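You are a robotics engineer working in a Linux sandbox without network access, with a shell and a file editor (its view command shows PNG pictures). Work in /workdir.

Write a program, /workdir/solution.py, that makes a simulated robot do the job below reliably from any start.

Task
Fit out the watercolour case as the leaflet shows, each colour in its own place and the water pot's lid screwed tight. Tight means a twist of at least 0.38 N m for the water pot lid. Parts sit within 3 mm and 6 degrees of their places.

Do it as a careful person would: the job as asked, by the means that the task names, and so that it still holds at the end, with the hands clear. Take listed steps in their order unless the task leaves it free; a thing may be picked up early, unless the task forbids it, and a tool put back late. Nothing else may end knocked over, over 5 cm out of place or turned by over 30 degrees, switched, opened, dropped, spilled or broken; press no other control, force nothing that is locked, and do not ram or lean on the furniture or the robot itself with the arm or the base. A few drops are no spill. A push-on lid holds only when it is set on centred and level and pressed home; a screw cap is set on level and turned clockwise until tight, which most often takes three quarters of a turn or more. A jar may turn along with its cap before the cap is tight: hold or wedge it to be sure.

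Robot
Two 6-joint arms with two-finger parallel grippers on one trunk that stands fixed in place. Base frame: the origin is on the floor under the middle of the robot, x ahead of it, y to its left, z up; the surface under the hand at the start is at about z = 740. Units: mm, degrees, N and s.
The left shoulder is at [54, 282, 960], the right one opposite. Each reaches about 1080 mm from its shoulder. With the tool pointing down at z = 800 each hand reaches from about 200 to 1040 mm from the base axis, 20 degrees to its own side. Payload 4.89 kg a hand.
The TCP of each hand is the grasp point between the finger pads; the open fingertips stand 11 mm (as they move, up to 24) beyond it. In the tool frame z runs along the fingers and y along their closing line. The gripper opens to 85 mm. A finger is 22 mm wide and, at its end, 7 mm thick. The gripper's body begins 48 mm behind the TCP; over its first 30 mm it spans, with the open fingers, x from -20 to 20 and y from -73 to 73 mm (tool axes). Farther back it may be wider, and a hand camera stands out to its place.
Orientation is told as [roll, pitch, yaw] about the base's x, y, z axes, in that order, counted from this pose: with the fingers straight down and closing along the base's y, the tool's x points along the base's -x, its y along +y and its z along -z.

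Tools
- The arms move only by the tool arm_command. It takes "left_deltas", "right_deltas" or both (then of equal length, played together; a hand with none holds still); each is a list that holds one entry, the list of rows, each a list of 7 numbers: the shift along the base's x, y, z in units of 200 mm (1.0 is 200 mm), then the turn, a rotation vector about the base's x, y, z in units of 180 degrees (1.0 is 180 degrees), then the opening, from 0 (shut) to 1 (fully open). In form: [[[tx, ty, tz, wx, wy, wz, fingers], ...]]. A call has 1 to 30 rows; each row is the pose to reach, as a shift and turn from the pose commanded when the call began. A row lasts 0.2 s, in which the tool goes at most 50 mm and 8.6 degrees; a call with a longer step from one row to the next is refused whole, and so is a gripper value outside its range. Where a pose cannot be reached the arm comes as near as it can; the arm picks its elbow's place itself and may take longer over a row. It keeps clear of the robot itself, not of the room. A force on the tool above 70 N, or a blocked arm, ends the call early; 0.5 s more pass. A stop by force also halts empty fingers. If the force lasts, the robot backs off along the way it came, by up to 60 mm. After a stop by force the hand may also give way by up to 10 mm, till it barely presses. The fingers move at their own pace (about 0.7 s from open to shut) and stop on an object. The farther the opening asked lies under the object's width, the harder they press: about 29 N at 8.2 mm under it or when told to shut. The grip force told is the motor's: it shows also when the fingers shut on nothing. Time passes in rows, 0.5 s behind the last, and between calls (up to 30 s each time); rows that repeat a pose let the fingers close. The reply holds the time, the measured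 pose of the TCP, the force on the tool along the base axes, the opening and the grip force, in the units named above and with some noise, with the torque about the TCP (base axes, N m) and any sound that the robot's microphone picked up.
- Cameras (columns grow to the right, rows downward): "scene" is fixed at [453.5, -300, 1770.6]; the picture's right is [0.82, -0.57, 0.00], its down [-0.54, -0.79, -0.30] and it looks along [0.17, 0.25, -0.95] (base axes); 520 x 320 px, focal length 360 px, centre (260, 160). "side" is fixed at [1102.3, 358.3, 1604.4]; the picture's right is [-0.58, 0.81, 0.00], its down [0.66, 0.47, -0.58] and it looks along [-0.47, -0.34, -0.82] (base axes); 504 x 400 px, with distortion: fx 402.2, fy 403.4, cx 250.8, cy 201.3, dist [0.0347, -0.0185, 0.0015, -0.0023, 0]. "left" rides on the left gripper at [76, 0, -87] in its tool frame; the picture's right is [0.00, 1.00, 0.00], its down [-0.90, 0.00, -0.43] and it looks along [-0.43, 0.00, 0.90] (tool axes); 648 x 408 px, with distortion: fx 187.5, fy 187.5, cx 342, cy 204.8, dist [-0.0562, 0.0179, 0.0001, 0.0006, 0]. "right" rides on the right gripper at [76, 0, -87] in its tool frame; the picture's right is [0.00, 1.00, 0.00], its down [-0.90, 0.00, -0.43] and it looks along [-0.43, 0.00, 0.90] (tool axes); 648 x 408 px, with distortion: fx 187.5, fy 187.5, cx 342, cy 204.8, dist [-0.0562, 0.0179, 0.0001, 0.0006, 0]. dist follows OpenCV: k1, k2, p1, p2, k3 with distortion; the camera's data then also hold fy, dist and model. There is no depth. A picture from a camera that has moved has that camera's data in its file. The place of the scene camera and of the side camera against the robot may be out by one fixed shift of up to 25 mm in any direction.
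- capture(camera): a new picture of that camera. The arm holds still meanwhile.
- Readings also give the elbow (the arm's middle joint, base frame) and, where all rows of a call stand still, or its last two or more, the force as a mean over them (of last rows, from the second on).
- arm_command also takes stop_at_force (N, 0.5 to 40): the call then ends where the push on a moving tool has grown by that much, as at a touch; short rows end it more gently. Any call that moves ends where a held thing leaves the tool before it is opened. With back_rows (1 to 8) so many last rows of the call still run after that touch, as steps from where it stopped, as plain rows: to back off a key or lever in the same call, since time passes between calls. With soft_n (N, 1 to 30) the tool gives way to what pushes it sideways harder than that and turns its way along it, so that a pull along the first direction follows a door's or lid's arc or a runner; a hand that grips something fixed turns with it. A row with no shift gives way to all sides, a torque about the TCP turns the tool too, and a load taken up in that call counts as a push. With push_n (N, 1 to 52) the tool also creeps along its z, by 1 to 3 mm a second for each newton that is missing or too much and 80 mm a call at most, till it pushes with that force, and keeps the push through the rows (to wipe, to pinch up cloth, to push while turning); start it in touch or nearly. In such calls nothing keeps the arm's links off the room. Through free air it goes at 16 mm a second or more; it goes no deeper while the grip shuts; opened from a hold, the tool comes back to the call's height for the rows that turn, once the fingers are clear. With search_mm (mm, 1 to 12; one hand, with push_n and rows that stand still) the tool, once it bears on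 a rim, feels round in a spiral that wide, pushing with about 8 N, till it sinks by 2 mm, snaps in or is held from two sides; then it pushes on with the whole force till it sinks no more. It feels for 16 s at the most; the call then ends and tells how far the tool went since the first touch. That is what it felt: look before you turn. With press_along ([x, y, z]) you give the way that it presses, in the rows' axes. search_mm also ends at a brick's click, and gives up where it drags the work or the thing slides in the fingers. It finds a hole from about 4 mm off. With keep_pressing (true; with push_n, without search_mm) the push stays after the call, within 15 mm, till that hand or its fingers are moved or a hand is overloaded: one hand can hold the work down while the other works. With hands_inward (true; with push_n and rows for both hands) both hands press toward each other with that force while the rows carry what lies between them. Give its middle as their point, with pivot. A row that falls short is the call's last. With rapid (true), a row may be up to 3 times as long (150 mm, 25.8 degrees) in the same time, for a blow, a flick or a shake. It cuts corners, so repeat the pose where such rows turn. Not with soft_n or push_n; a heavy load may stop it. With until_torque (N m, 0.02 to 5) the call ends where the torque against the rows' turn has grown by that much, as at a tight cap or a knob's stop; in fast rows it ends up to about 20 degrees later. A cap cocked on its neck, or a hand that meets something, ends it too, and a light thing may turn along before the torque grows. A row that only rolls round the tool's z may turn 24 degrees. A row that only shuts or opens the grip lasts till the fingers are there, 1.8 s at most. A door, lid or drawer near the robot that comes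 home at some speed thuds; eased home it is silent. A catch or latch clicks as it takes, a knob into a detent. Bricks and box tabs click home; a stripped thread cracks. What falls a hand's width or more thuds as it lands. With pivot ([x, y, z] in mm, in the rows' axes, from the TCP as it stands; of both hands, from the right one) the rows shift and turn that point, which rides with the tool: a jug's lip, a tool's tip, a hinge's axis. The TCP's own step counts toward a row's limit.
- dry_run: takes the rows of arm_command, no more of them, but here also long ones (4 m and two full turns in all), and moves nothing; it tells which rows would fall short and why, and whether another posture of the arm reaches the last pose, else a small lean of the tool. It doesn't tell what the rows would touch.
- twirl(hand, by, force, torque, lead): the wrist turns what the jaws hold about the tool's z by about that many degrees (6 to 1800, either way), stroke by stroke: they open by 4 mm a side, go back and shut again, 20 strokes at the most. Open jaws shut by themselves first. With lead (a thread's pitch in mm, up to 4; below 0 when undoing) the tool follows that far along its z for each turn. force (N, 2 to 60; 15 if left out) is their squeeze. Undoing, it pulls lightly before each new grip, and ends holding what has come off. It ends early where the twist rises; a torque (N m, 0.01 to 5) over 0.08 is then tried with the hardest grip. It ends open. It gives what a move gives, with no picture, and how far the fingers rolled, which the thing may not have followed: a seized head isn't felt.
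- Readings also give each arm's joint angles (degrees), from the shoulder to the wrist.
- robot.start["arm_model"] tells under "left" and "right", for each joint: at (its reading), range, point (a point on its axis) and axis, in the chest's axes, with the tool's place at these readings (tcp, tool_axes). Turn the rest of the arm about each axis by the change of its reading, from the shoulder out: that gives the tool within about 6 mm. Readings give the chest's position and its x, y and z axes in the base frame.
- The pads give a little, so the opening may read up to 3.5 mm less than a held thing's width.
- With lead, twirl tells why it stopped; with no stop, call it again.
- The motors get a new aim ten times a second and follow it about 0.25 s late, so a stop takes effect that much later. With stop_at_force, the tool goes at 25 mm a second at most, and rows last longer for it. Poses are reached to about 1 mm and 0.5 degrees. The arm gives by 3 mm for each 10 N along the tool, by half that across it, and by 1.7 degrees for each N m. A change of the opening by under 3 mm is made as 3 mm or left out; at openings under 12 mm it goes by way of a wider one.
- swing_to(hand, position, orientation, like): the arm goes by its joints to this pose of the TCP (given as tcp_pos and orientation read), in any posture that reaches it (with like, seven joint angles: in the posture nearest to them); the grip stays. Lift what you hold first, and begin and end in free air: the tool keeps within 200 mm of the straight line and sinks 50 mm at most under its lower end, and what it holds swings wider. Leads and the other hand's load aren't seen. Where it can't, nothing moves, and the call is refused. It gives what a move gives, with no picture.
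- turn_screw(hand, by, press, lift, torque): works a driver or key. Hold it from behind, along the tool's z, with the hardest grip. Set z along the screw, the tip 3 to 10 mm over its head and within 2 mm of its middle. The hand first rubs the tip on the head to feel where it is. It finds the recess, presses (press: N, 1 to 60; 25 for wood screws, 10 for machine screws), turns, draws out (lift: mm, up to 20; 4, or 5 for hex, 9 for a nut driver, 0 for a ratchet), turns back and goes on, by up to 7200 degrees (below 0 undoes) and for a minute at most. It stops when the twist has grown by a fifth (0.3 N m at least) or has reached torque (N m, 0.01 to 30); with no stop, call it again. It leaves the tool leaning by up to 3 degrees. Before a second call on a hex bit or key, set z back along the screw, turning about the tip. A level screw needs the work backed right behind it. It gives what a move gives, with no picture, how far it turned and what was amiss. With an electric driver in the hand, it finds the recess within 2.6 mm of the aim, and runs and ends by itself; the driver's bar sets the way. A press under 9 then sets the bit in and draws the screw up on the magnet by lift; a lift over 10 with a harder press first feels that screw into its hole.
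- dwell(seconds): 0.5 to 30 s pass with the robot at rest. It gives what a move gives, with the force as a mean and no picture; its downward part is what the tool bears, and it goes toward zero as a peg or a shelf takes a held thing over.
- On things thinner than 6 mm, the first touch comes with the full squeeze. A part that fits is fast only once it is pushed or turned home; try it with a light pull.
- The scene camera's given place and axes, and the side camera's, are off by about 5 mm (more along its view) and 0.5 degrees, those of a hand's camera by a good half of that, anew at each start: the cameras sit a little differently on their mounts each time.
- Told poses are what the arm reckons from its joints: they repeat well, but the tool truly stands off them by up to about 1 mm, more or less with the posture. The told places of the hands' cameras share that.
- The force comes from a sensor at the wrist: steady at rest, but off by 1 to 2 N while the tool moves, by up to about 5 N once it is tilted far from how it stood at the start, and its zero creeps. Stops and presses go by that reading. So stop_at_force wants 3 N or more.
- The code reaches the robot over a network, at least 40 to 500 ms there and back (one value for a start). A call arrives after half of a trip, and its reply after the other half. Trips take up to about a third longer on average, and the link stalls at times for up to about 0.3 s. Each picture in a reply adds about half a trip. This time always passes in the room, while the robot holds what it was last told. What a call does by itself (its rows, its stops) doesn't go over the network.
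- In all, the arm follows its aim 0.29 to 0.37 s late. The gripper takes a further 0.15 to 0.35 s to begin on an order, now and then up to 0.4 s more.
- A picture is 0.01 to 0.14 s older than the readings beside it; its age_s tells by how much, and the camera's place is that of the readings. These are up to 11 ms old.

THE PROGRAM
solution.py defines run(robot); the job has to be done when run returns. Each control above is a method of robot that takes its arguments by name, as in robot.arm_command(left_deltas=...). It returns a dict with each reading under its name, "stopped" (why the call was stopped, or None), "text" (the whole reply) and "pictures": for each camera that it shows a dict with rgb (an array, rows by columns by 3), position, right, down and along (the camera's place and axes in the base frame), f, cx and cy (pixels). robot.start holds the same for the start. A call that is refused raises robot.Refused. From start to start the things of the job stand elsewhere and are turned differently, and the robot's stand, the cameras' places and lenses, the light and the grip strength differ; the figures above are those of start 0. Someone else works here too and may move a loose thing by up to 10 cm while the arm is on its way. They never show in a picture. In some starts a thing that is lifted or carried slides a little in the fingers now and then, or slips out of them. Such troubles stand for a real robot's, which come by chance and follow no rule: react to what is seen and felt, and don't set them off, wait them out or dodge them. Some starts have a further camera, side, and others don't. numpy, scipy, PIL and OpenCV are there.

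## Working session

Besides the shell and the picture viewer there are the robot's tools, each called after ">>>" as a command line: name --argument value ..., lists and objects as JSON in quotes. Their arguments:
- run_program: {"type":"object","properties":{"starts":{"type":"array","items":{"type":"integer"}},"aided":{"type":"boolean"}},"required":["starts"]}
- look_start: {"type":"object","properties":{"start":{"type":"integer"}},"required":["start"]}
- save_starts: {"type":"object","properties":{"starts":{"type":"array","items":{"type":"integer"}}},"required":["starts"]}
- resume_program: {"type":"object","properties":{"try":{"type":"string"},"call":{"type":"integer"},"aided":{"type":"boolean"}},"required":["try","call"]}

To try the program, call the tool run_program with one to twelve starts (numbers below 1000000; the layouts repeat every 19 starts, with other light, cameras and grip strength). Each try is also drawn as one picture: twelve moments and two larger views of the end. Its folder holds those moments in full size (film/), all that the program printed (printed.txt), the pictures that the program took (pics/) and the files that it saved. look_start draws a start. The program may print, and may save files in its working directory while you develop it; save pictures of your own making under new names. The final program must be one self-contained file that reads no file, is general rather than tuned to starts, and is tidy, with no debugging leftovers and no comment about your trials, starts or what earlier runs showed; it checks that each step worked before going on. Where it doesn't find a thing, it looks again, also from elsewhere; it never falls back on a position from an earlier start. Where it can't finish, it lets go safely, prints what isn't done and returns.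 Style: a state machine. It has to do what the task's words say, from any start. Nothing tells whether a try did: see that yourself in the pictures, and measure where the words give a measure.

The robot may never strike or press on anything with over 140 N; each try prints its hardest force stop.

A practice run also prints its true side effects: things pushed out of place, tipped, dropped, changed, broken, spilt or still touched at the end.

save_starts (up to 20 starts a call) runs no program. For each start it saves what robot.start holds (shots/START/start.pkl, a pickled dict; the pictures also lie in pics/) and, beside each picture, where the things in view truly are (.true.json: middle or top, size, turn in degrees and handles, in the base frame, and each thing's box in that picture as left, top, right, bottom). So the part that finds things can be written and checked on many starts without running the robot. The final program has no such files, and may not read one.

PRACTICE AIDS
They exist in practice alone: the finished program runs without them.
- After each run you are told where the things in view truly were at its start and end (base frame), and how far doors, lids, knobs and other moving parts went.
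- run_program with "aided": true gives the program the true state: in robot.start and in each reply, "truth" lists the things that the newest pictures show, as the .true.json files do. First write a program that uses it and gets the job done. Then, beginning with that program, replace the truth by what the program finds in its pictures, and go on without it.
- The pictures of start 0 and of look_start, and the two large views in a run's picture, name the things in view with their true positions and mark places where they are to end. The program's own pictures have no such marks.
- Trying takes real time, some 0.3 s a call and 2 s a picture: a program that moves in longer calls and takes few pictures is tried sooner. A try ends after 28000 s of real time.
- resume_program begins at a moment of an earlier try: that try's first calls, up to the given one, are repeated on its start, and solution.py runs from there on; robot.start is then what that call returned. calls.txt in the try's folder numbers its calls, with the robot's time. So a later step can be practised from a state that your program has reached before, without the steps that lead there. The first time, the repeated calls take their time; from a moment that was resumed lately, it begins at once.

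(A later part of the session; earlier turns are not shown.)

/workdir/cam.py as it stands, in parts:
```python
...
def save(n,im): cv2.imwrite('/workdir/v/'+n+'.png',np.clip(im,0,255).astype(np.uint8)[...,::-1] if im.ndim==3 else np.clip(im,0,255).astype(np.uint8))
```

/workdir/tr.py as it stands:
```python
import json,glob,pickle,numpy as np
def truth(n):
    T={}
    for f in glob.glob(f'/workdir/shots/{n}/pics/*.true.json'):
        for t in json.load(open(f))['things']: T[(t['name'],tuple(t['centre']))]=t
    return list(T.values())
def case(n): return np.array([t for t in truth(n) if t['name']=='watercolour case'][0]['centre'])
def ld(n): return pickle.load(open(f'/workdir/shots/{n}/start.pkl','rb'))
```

View /workdir/v/a.png

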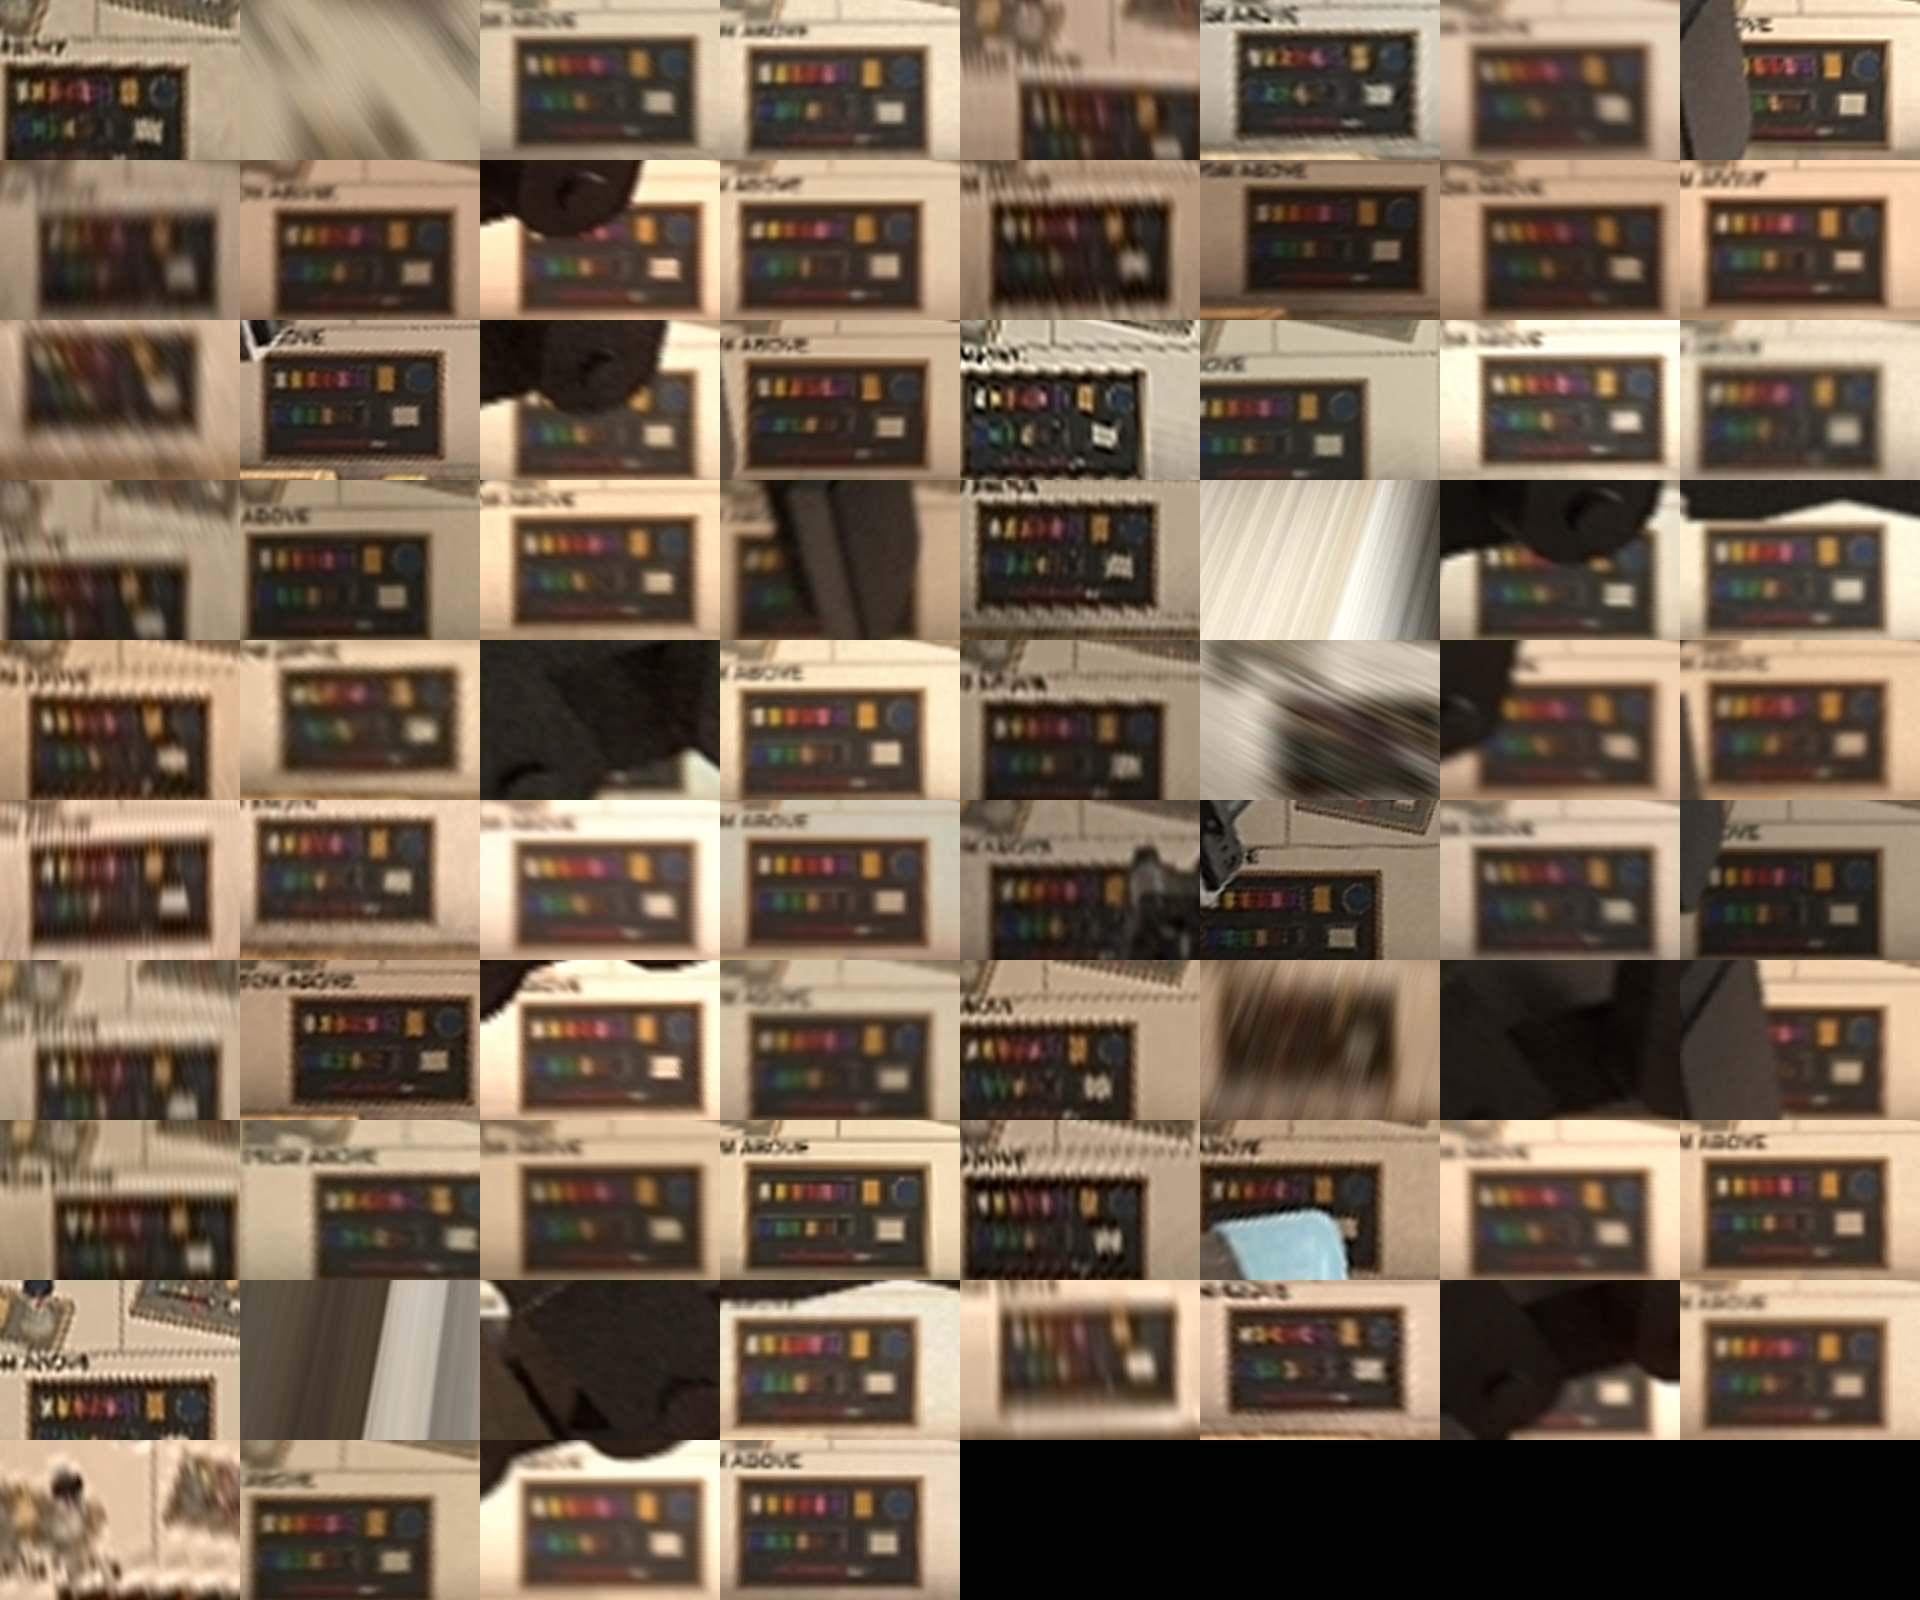

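View /workdir/v/b0.png

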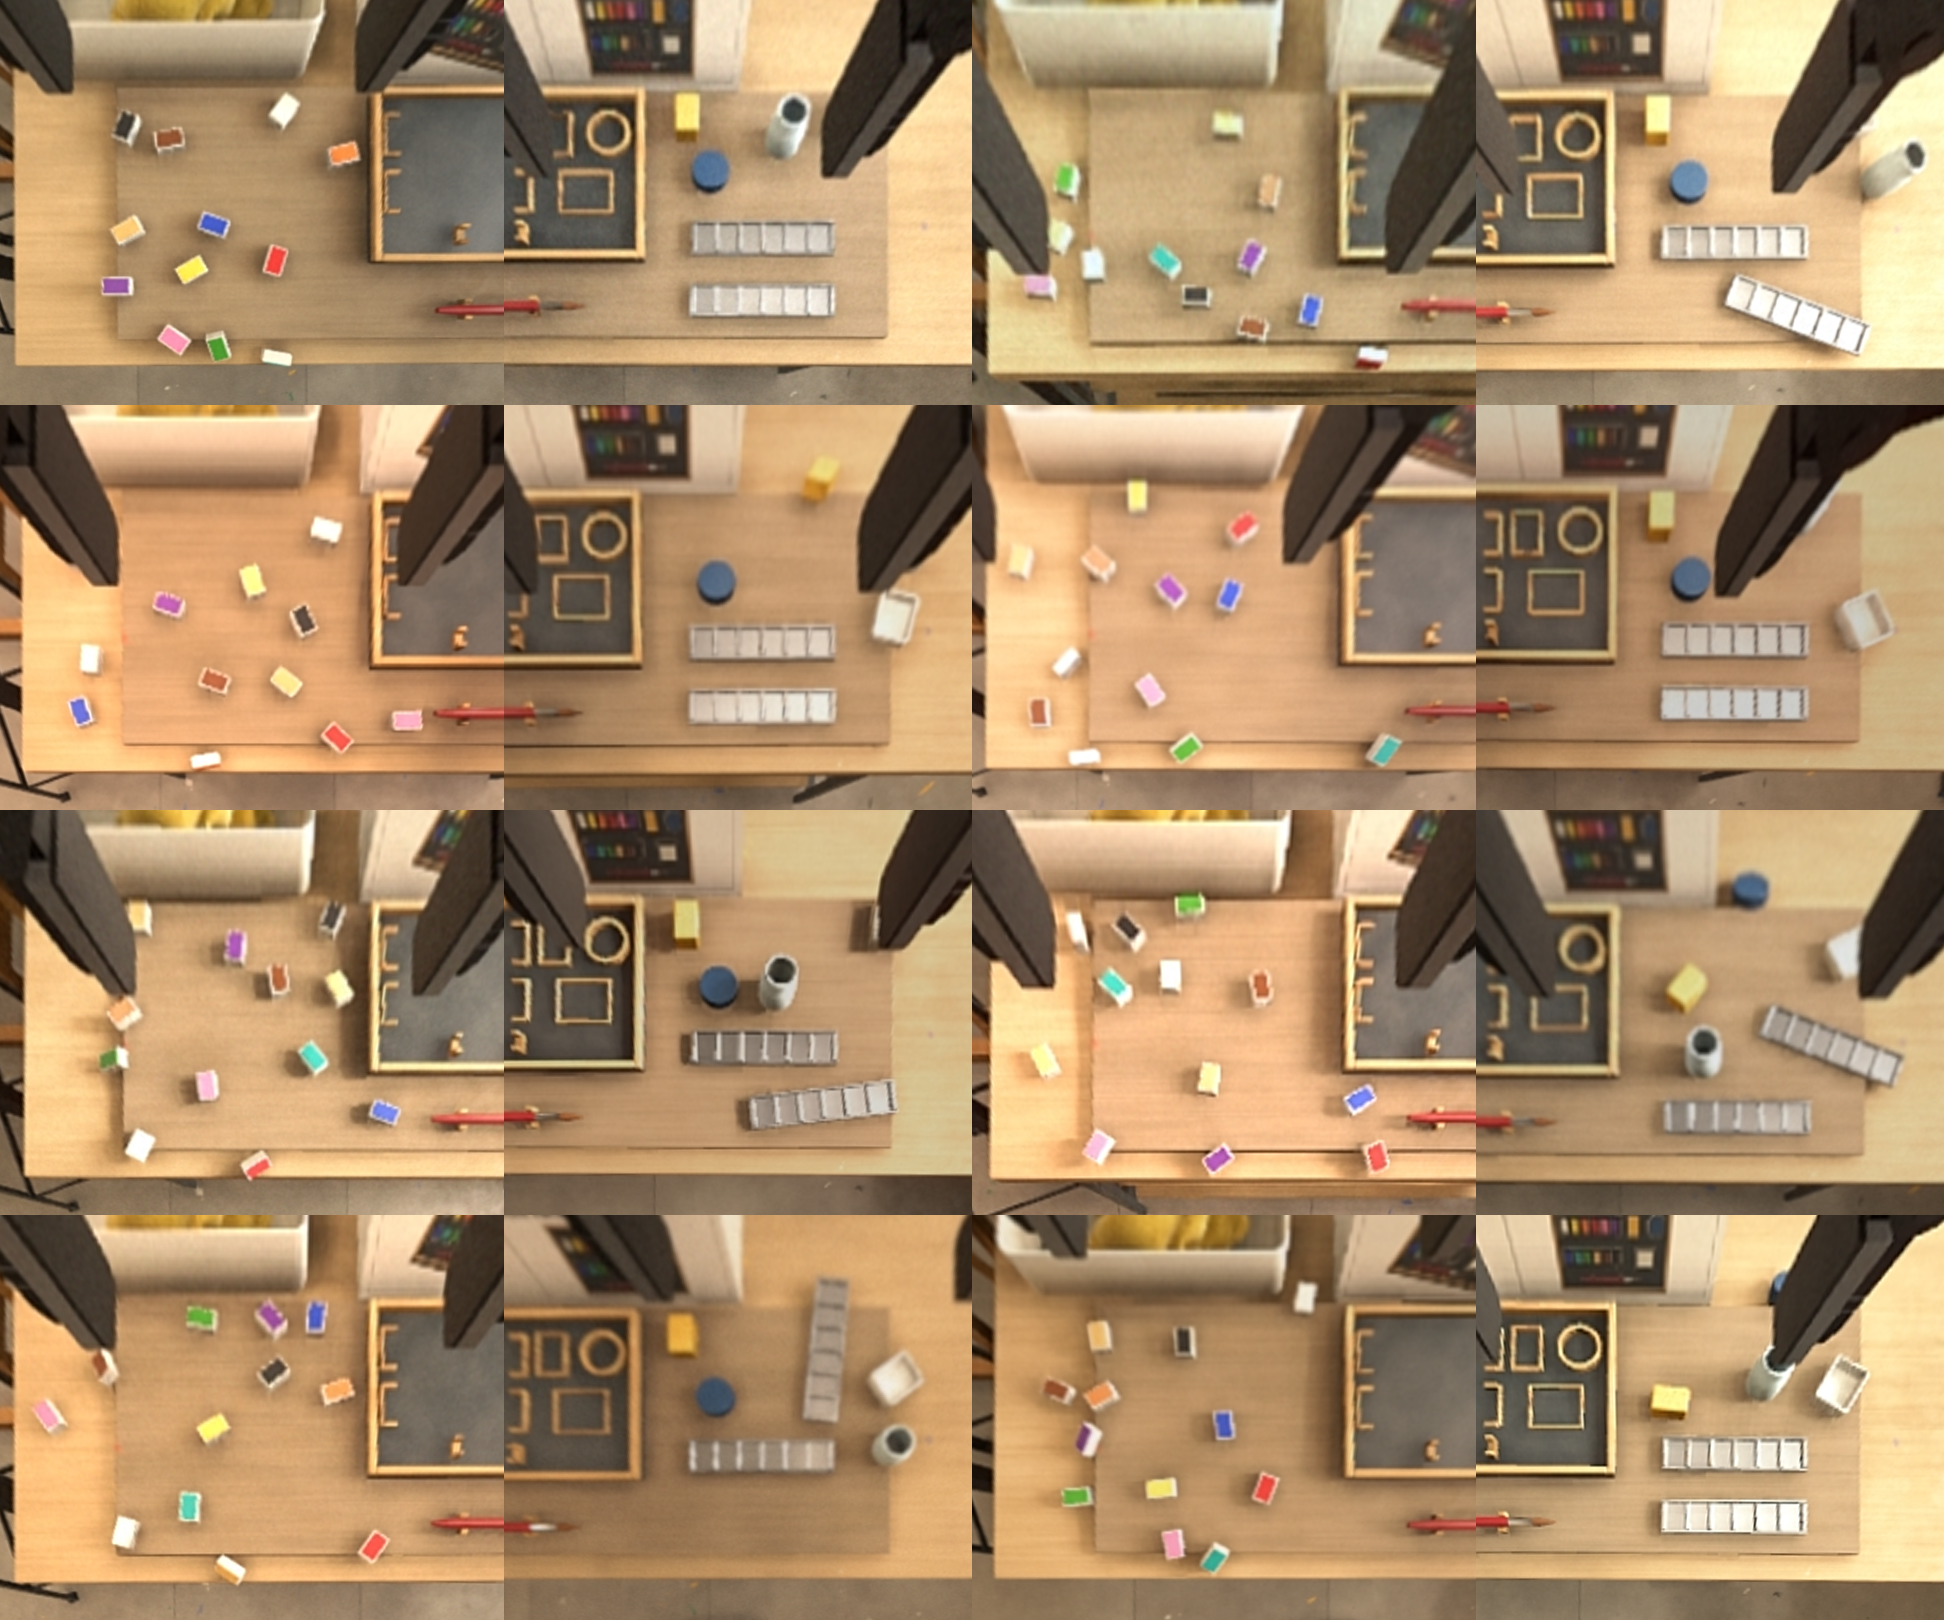

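View /workdir/v/b1.png

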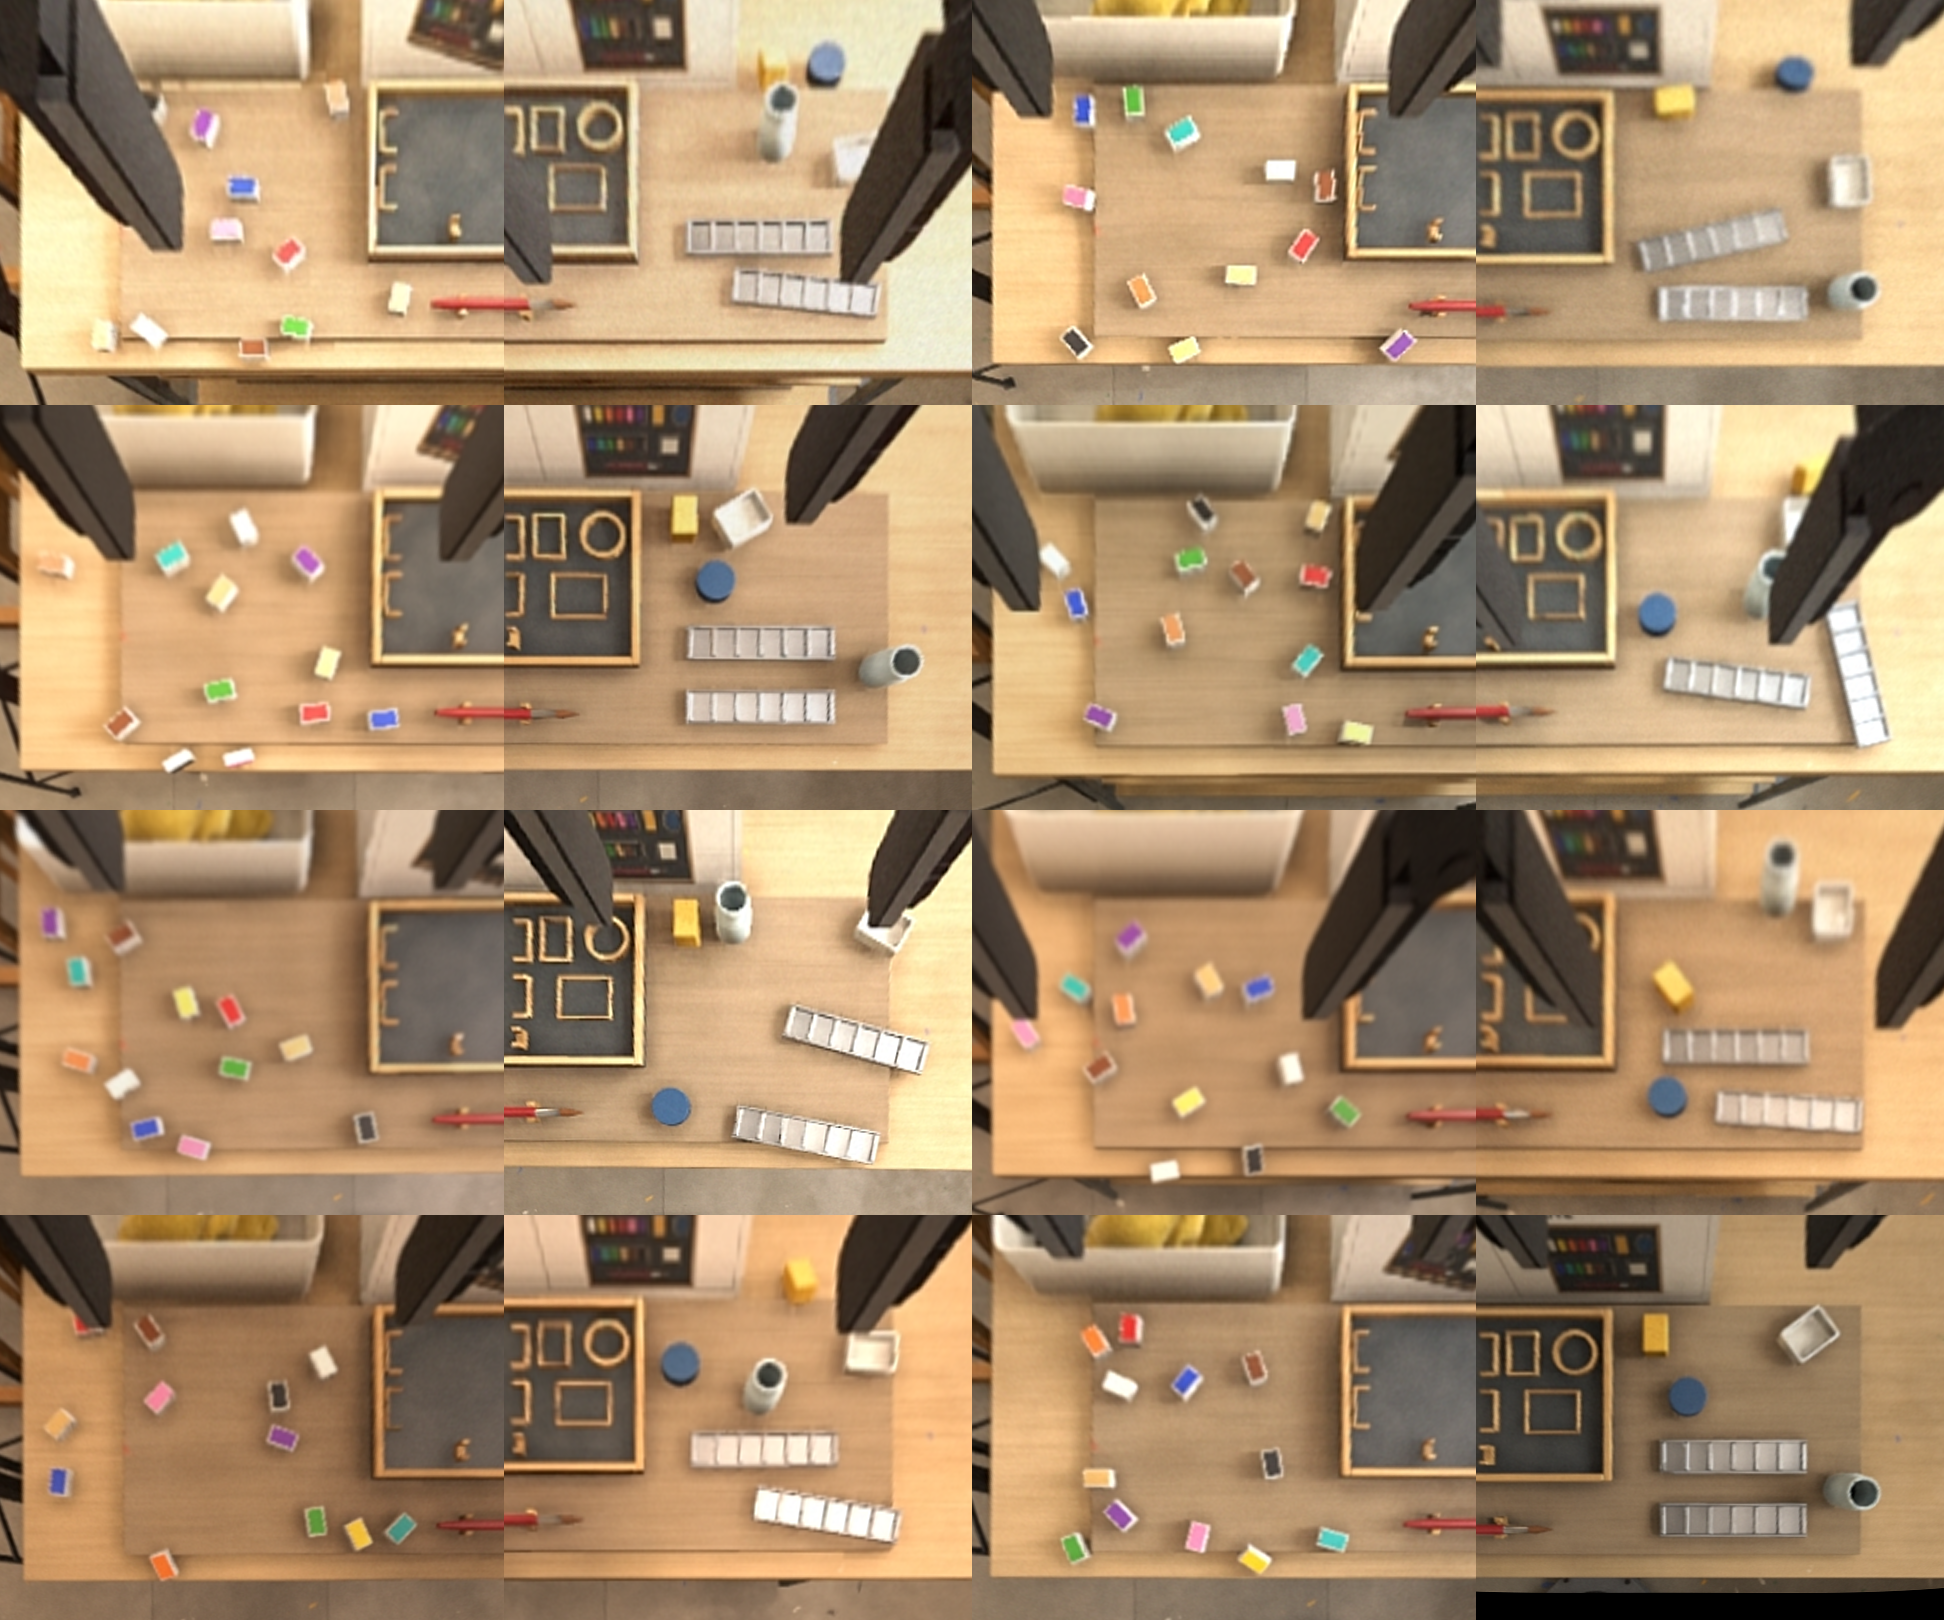

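View /workdir/v/b2.png

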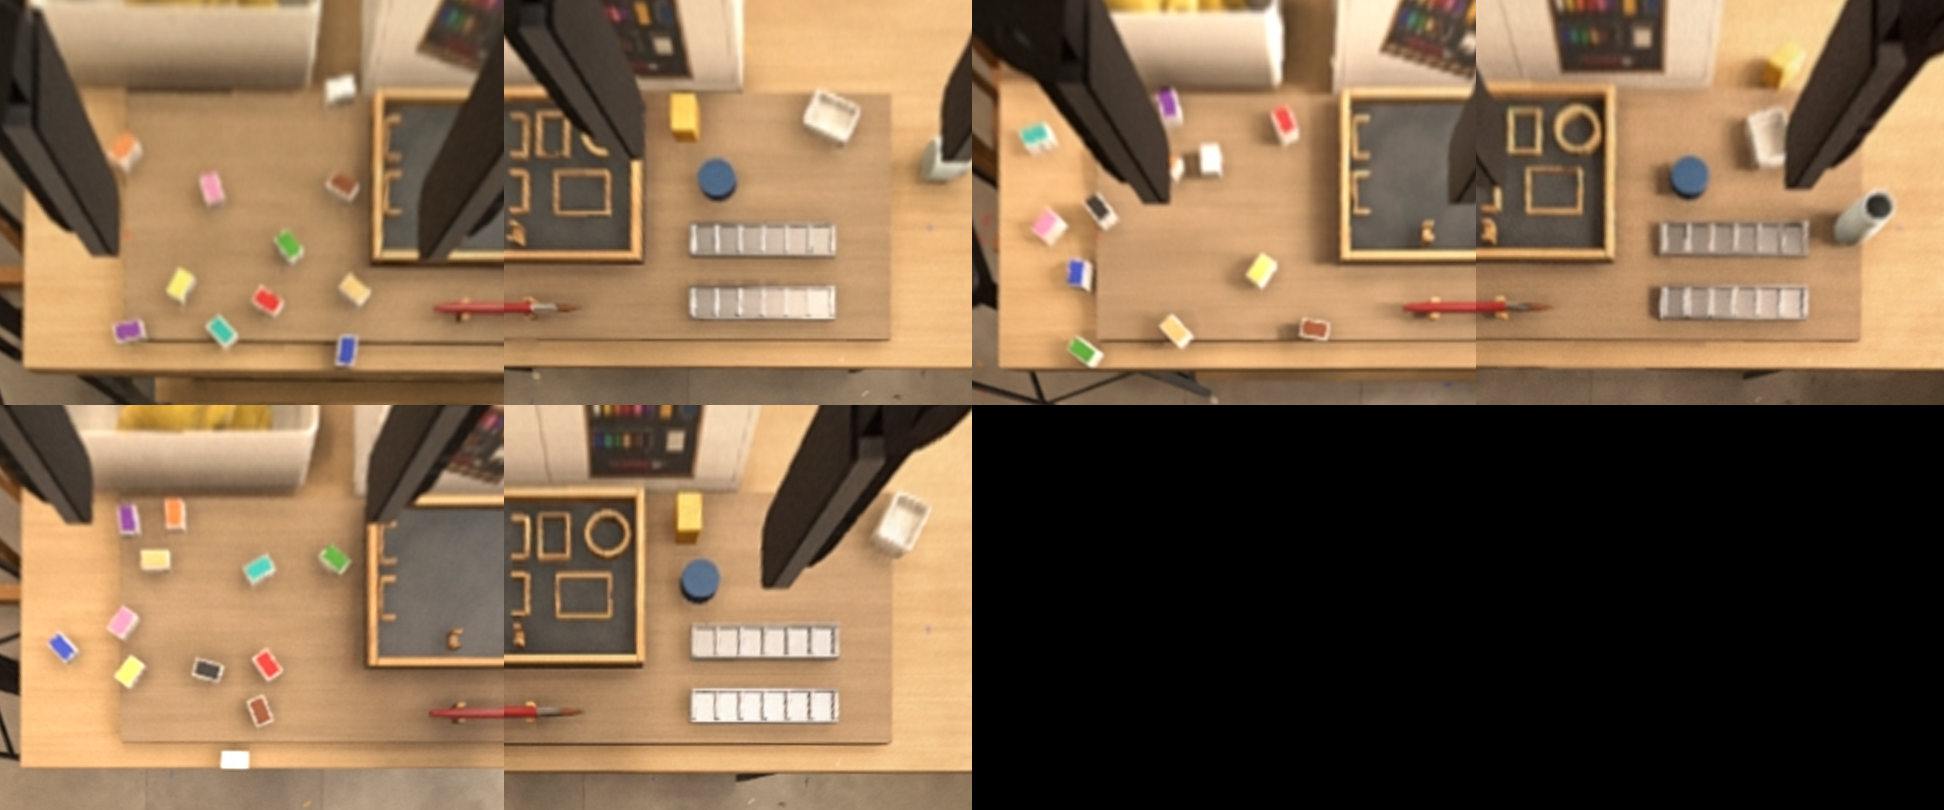

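```bash
cd /workdir
cat > base.py <<'E'
import numpy as np, pickle
from scipy.spatial.transform import Rotation as Rot
def rot(o): return Rot.from_euler('xyz',o,degrees=True)
class A:
    def __init__(s,robot):
        s.r=robot; s.last=robot.start; s.P=[]
        s.cmd={h:(np.array(s.last[h+'_tcp_pos']),rot(s.last[h+'_orientation'])) for h in('left','right')}
        s.w={'left':1.0,'right':1.0}
    def move(s,h,p,o=None,w=None,step=40,hold=0,**kw):
        p0,r0=s.cmd[h]
        if w is not None: s.w[h]=w/85
        r1=r0 if o is None else o if isinstance(o,Rot) else rot(o)
        dp=np.array(p)-p0; dr=(r1*r0.inv()).as_rotvec(degrees=True)
        n=int(max(1,np.ceil(np.linalg.norm(dp)/step),np.ceil(np.linalg.norm(dr)/8)))
        rows=[[*(dp*k/n/200),*(dr*k/n/180),s.w[h]] for k in list(range(1,n+1))+[n]*hold]
        rows=[[float(x) for x in r] for r in rows]
        s.last=L=s.r.arm_command(**{h+'_deltas':[rows]},**kw)
        s.cmd[h]=(np.array(p,float),r1)
        m=np.array(L[h+'_tcp_pos']); mr=rot(L[h+'_orientation'])
        print(h,np.round(p,1),'err',np.round(m-p,1),np.round((mr*r1.inv()).as_rotvec(degrees=True),1),'F',L[h+'_force'],'T',L[h+'_wrist_torque'],'w',L[h+'_width'],L[h+'_grasp_force'],L['stopped'],L['t'])
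        if L['stopped']: s.cmd[h]=(m,mr)
        return L
    def cap(s,h,tag=''):
        p=s.r.capture(camera=h)['pictures'][h]; p['tcp']=s.last.get(h+'_tcp_pos'); p['ori']=s.last.get(h+'_orientation'); p['hand']=h; p['tag']=tag;p['w']=s.last.get(h+'_width')
        s.P.append(p); pickle.dump(s.P,open('P.pkl','wb')); return p
    def look(s,h,x,y,z,yaw=0,pitch=0,tag=''):
        r=rot([0,pitch,yaw]); s.move(h,np.array([x,y,z])-r.apply([-76,0,87]),r,hold=1); return s.cap(h,tag)
E
cat base.py > solution.py; cat >> solution.py <<'E'
def run(robot):
    a=A(robot)
    a.move('left',[650,400,1050],[0,0,0])
    for x,y in [(690,-160),(690,-60),(690,40),(765,40),(765,-60),(765,-160)]:
        a.look('right',x,y,905,tag='case')
    a.look('right',765,-160,1000,0,tag='case')
    for yaw in (60,90): a.look('right',800,-160,905,yaw,tag='case')
    a.look('right',765,-100,1000,0,tag='case')
    for yaw in (-60,-90): a.look('right',800,-20,905,yaw,tag='case')
    a.look('right',700,-100,950,0,-25,tag='case')
    a.look('right',760,-100,950,0,20,tag='case')
    a.look('right',620,-100,900,tag='brush')
    a.look('right',620,-30,900,tag='brush')
    a.look('right',560,-60,880,0,-20,tag='brush')
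    a.look('right',660,-320,890,tag='rail')
    a.look('right',700,-380,890,tag='rail')
    a.look('right',760,-270,920,tag='lid')
    a.look('right',800,-370,920,tag='pot')
    a.look('right',800,-440,920,tag='pot')
    a.look('right',700,-400,880,0,-35,tag='pot')
    a.look('right',680,-270,870,0,-35,tag='pot')
    a.move('right',[600,-300,1050],[0,0,0])
    for x,y in [(580,200),(580,280),(670,330),(670,230),(770,180),(770,300)]:
        a.look('left',x,y,895,tag='pan')
    a.look('left',480,200,880,0,-20,tag='pan')
    a.look('left',650,250,1000,0,0,tag='pan')
E
```

```text
(no output)
```

>>> run_program --starts '[0]'

```text
start 0: the program ran to its end; ended at 70 s after 66 calls; force stops 0; side effects: none; picture: runs/003_start0/film.png
truly, at the start (base frame, mm): watercolour case middle [765.0, -60.0, 760.0], turned -90.0 degrees; pan rail middle [630.0, -345.0, 753.0], turned -90.0 degrees; white paint pan middle [837.0, 186.0, 756.0], turned 53.0 degrees; yellow paint pan middle [666.0, 286.0, 756.0], turned 30.0 degrees; orange paint pan middle [789.0, 123.0, 756.0], turned -166.0 degrees; red paint pan middle [675.0, 196.0, 756.0], turned -107.0 degrees; pink paint pan middle [591.0, 305.0, 756.0], turned -35.0 degrees; purple paint pan middle [649.0, 366.0, 756.0], turned -180.0 degrees; pan rail middle [700.0, -345.0, 753.0], turned -90.0 degrees; blue paint pan middle [714.0, 262.0, 756.0], turned 160.0 degrees; teal paint pan middle [570.0, 194.0, 749.0], turned 118.0 degrees; green paint pan middle [583.0, 258.0, 753.0], turned 105.0 degrees; beige paint pan middle [709.0, 355.0, 756.0], turned -151.0 degrees; brown paint pan middle [806.0, 309.0, 756.0], turned 12.0 degrees; black paint pan middle [820.0, 356.0, 756.0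], turned 68.0 degrees; china mixing dish middle [834.0, -445.0, 756.0], turned -73.0 degrees
truly, at the end (base frame, mm): watercolour case middle [765.0, -60.0, 760.0], turned -90.0 degrees; pan rail middle [630.0, -345.0, 753.0], turned -90.0 degrees; white paint pan middle [837.0, 186.0, 756.0], turned 53.0 degrees; yellow paint pan middle [666.0, 286.0, 756.0], turned 30.0 degrees; orange paint pan middle [789.0, 123.0, 756.0], turned -166.0 degrees; red paint pan middle [675.0, 196.0, 756.0], turned -107.0 degrees; pink paint pan middle [591.0, 305.0, 756.0], turned -35.0 degrees; purple paint pan middle [649.0, 366.0, 756.0], turned -180.0 degrees; pan rail middle [700.0, -345.0, 753.0], turned -90.0 degrees; blue paint pan middle [714.0, 262.0, 756.0], turned 160.0 degrees; teal paint pan middle [570.0, 194.0, 749.0], turned 118.0 degrees; green paint pan middle [583.0, 258.0, 753.0], turned 105.0 degrees; beige paint pan middle [709.0, 355.0, 756.0], turned -151.0 degrees; brown paint pan middle [806.0, 309.0, 756.0], turned 12.0 degrees; black paint pan middle [820.0, 356.0, 756.0], turned 68.0 degrees; china mixing dish middle [834.0, -445.0, 756.0], turned -73.0 degrees
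.01, -0.04] w 85.3 0.1 None 30.0
right [ 801.7 -100.   842.3] err [ 0.1 -0.1  0. ] [ 0.1  0.1 -0.1] F [0.1, 0.1, 0.6] T [-0.02, 0.0, 0.01] w 85.3 0.0 None 32.2
right [ 696. -100.  813.] err [0.1 0.  0.3] [ 0.   0.2 -0.2] F [0.2, 0.1, 0.3] T [-0.01, 0.02, 0.0] w 85.3 0.1 None 33.9
right [696. -30. 813.] err [ 0.   0.3 -0.1] [-0.1  0.3 -0.1] F [0.4, -0.2, 0.0] T [0.05, 0.04, 0.0] w 85.3 0.1 None 35.4
right [661.2 -60.  824.2] err [ 0.  -0.2  0.5] [-0.2 -0.1 -0.1] F [0.8, 0.3, -0.9] T [-0.03, 0.06, -0.05] w 85.3 0.1 None 37.0
right [ 736. -320.  803.] err [-0.2  0.1  0. ] [ 0.1 -0.2  0.1] F [-0.2, 0.6, 0.1] T [-0.08, -0.03, 0.01] w 85.3 0.1 None 39.5
right [ 776. -380.  803.] err [-0.7  0.2 -0.2] [ 0.1 -0.2  0.1] F [-0.1, 0.7, -0.1] T [-0.09, -0.01, 0.01] w 85.3 0.0 None 41.0
right [ 836. -270.  833.] err [-0.3  0.6  0.2] [ 0.  -0.2  0.1] F [0.0, 0.0, -0.5] T [0.01, -0.01, 0.0] w 85.3 0.2 None 43.0
right [ 876. -370.  833.] err [-0.7 -0.3  0.2] [ 0.1 -0.2  0.1] F [0.2, 0.6, -0.4] T [-0.1, 0.02, -0.01] w 85.3 0.1 None 44.6
right [ 876. -440.  833.] err [0.  1.1 0.3] [ 0.  -0.2  0.1] F [0.5, 0.4, -0.4] T [-0.05, 0.07, 0.0] w 85.3 0.1 None 47.0
right [ 812.2 -400.   852.3] err [ 0.  -0.2  0.1] [0.  0.2 0. ] F [1.0, 0.2, -1.1] T [0.0, 0.03, -0.04] w 85.3 0.2 None 49.9
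right [ 792.2 -270.   842.3] err [ 0.2  0.  -0.8] [-0.1  0.2 -0.1] F [1.0, 0.1, -0.9] T [0.0, 0.04, -0.03] w 85.3 0.0 None 51.8
right [ 600 -300 1050] err [-0.1 -0.3  0.1] [ 0.  -0.3  0. ] F [-0.3, 0.5, -0.5] T [-0.07, -0.05, -0.01] w 85.3 0.0 None 54.2
left [656. 200. 808.] err [-0.3  0.   0.1] [-0.   0.1  0.1] F [0.0, 0.4, 0.3] T [-0.06, 0.0, -0.01] w 85.3 0.1 None 56.8
left [656. 280. 808.] err [0.  0.2 0.2] [-0.1 -0.   0.1] F [0.1, -0.4, 0.0] T [0.04, -0.02, 0.0] w 85.3 0.1 None 58.2
left [746. 330. 808.] err [0.1 0.1 0. ] [-0.1  0.1  0.1] F [-0.1, 0.0, -0.3] T [-0.03, -0.02, 0.0] w 85.3 0.2 None 59.9
left [746. 230. 808.] err [-0.5 -0.5 -0.1] [-0.   0.1  0.1] F [0.3, 0.2, 0.0] T [-0.04, 0.04, -0.01] w 85.3 0.0 None 61.6
left [846. 180. 808.] err [-0.1 -0.4 -0.4] [-0.   0.1  0.1] F [-0.3, -0.2, -0.1] T [0.01, -0.05, 0.0] w 85.3 0.0 None 63.3
left [846. 300. 808.] err [0.  0.3 0.1] [-0.1  0.1  0.1] F [0.5, 0.1, -0.1] T [-0.04, 0.06, -0.02] w 85.3 0.1 None 65.1
left [581.2 200.  824.2] err [0.1 0.  0.6] [-0.   0.1  0.1] F [0.6, -0.2, -0.3] T [0.03, 0.06, 0.03] w 85.3 0.1 None 67.8
left [726. 250. 913.] err [0.1 0.2 0.2] [0.1 0.  0. ] F [-0.3, -0.2, 0.0] T [0.01, -0.06, -0.01] w 85.3 0.1 None 69.8
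```

```bash
cd /workdir; head -18 runs/003_start0/printed.txt | cut -c1-170; python3 - <<'E'
import pickle,cv2,numpy as np
from cam import *
P=pickle.load(open('runs/003_start0/P.pkl','rb'))
print([(i,p['tag']) for i,p in enumerate(P)])
def sheet(n,ids,s=1.5):
    ims=[cv2.resize(P[i]['rgb'][:260],None,fx=s,fy=s,interpolation=cv2.INTER_CUBIC) for i in ids]
    save(n,np.vstack([np.hstack(ims[i:i+2]) for i in range(0,len(ims),2)]))
sheet('a',[0,2,3,5,8,12,14,16])
sheet('b',[17,18,20,21,22,23,24,30])
E
```

```text
left [ 650  400 1050] err [-0.3  0.  -0.1] [-0.2 -0.   0.1] F [0.1, -0.6, 0.0] T [0.09, 0.01, 0.01] w 85.3 0.1 None 1.5
right [ 766. -160.  818.] err [-0.2  0.1 -0.2] [0. 0. 0.] F [0.0, 0.0, 0.2] T [0.0, -0.01, 0.0] w 85.3 0.1 None 4.2
right [766. -60. 818.] err [-0.2  0.8 -0.2] [0. 0. 0.] F [0.0, -0.2, 0.0] T [0.03, -0.01, 0.01] w 85.3 0.0 None 5.8
right [766.  40. 818.] err [-0.2  0.3 -0.2] [0. 0. 0.] F [0.2, -0.2, -0.1] T [0.02, 0.01, 0.0] w 85.3 0.0 None 7.5
right [841.  40. 818.] err [-0.5 -0.1 -0.3] [0. 0. 0.] F [-0.1, 0.2, -0.2] T [-0.03, -0.02, -0.01] w 85.3 0.0 None 8.9
right [841. -60. 818.] err [-0.2 -0.5  0.6] [0. 0. 0.] F [0.0, 0.0, -0.2] T [0.01, 0.01, 0.0] w 85.3 0.1 None 10.7
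right [ 841. -160.  818.] err [-0.3 -0.5  0.2] [0. 0. 0.] F [0.2, 0.4, -0.1] T [-0.05, 0.03, 0.01] w 85.3 0.1 None 12.4
right [ 841. -160.  913.] err [-0.1 -0.4 -0.3] [0. 0. 0.] F [0.1, 0.5, -0.7] T [-0.06, 0.02, -0.01] w 85.3 0.0 None 14.1
right [838.  -94.2 818. ] err [ 0.5 -0.1  0.3] [-0.   0.1 -0.1] F [0.0, 0.2, 0.2] T [-0.04, 0.0, 0.0] w 85.3 0.0 None 16.7
right [800. -84. 818.] err [ 0.4 -0.1  0.2] [ 0.1 -0.  -0.1] F [0.2, 0.4, 0.0] T [-0.06, 0.01, 0.0] w 85.3 0.0 None 18.5
right [ 841. -100.  913.] err [ 0.  -0.3  0.1] [-0.1 -0.2  0.2] F [0.3, 0.4, -0.2] T [-0.05, 0.05, -0.01] w 85.3 0.1 None 22.0
right [838.  -85.8 818. ] err [-0.1  0.  -0.2] [0.1 0.1 0.2] F [0.3, 0.4, -0.1] T [-0.05, 0.03, 0.0] w 85.3 0.0 None 24.7
right [800. -96. 818.] err [ 0.  -0.1  0. ] [ 0.1 -0.1 -0.1] F [0.5, 0.2, -0.4] T [-0.03, 0.07, -0.01] w 85.3 0.1 None 26.5
right [ 805.6 -100.   903.3] err [-0.1  0.1  0.4] [-0.1  0.  -0.1] F [0.6, 0.4, -1.1] T [-0.05, 0.01, -0.04] w 85.3 0.1 None 30.0
right [ 801.7 -100.   842.3] err [ 0.1 -0.1  0. ] [ 0.1  0.1 -0.1] F [0.1, 0.1, 0.6] T [-0.02, 0.0, 0.01] w 85.3 0.0 None 32.2
right [ 696. -100.  813.] err [0.1 0.  0.3] [ 0.   0.2 -0.2] F [0.2, 0.1, 0.3] T [-0.01, 0.02, 0.0] w 85.3 0.1 None 33.9
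right [696. -30. 813.] err [ 0.   0.3 -0.1] [-0.1  0.3 -0.1] F [0.4, -0.2, 0.0] T [0.05, 0.04, 0.0] w 85.3 0.1 None 35.4
right [661.2 -60.  824.2] err [ 0.  -0.2  0.5] [-0.2 -0.1 -0.1] F [0.8, 0.3, -0.9] T [-0.03, 0.06, -0.05] w 85.3 0.1 None 37.0
[(0, 'case'), (1, 'case'), (2, 'case'), (3, 'case'), (4, 'case'), (5, 'case'), (6, 'case'), (7, 'case'), (8, 'case'), (9, 'case'), (10, 'case'), (11, 'case'), (12, 'case'), (13, 'case'), (14, 'brush'), (15, 'brush'), (16, 'brush'), (17, 'rail'), (18, 'rail'), (19, 'lid'), (20, 'pot'), (21, 'pot'), (22, 'pot'), (23, 'pot'), (24, 'pan'), (25, 'pan'), (26, 'pan'), (27, 'pan'), (28, 'pan'), (29, 'pan'), (30, 'pan'), (31, 'pan')]
```

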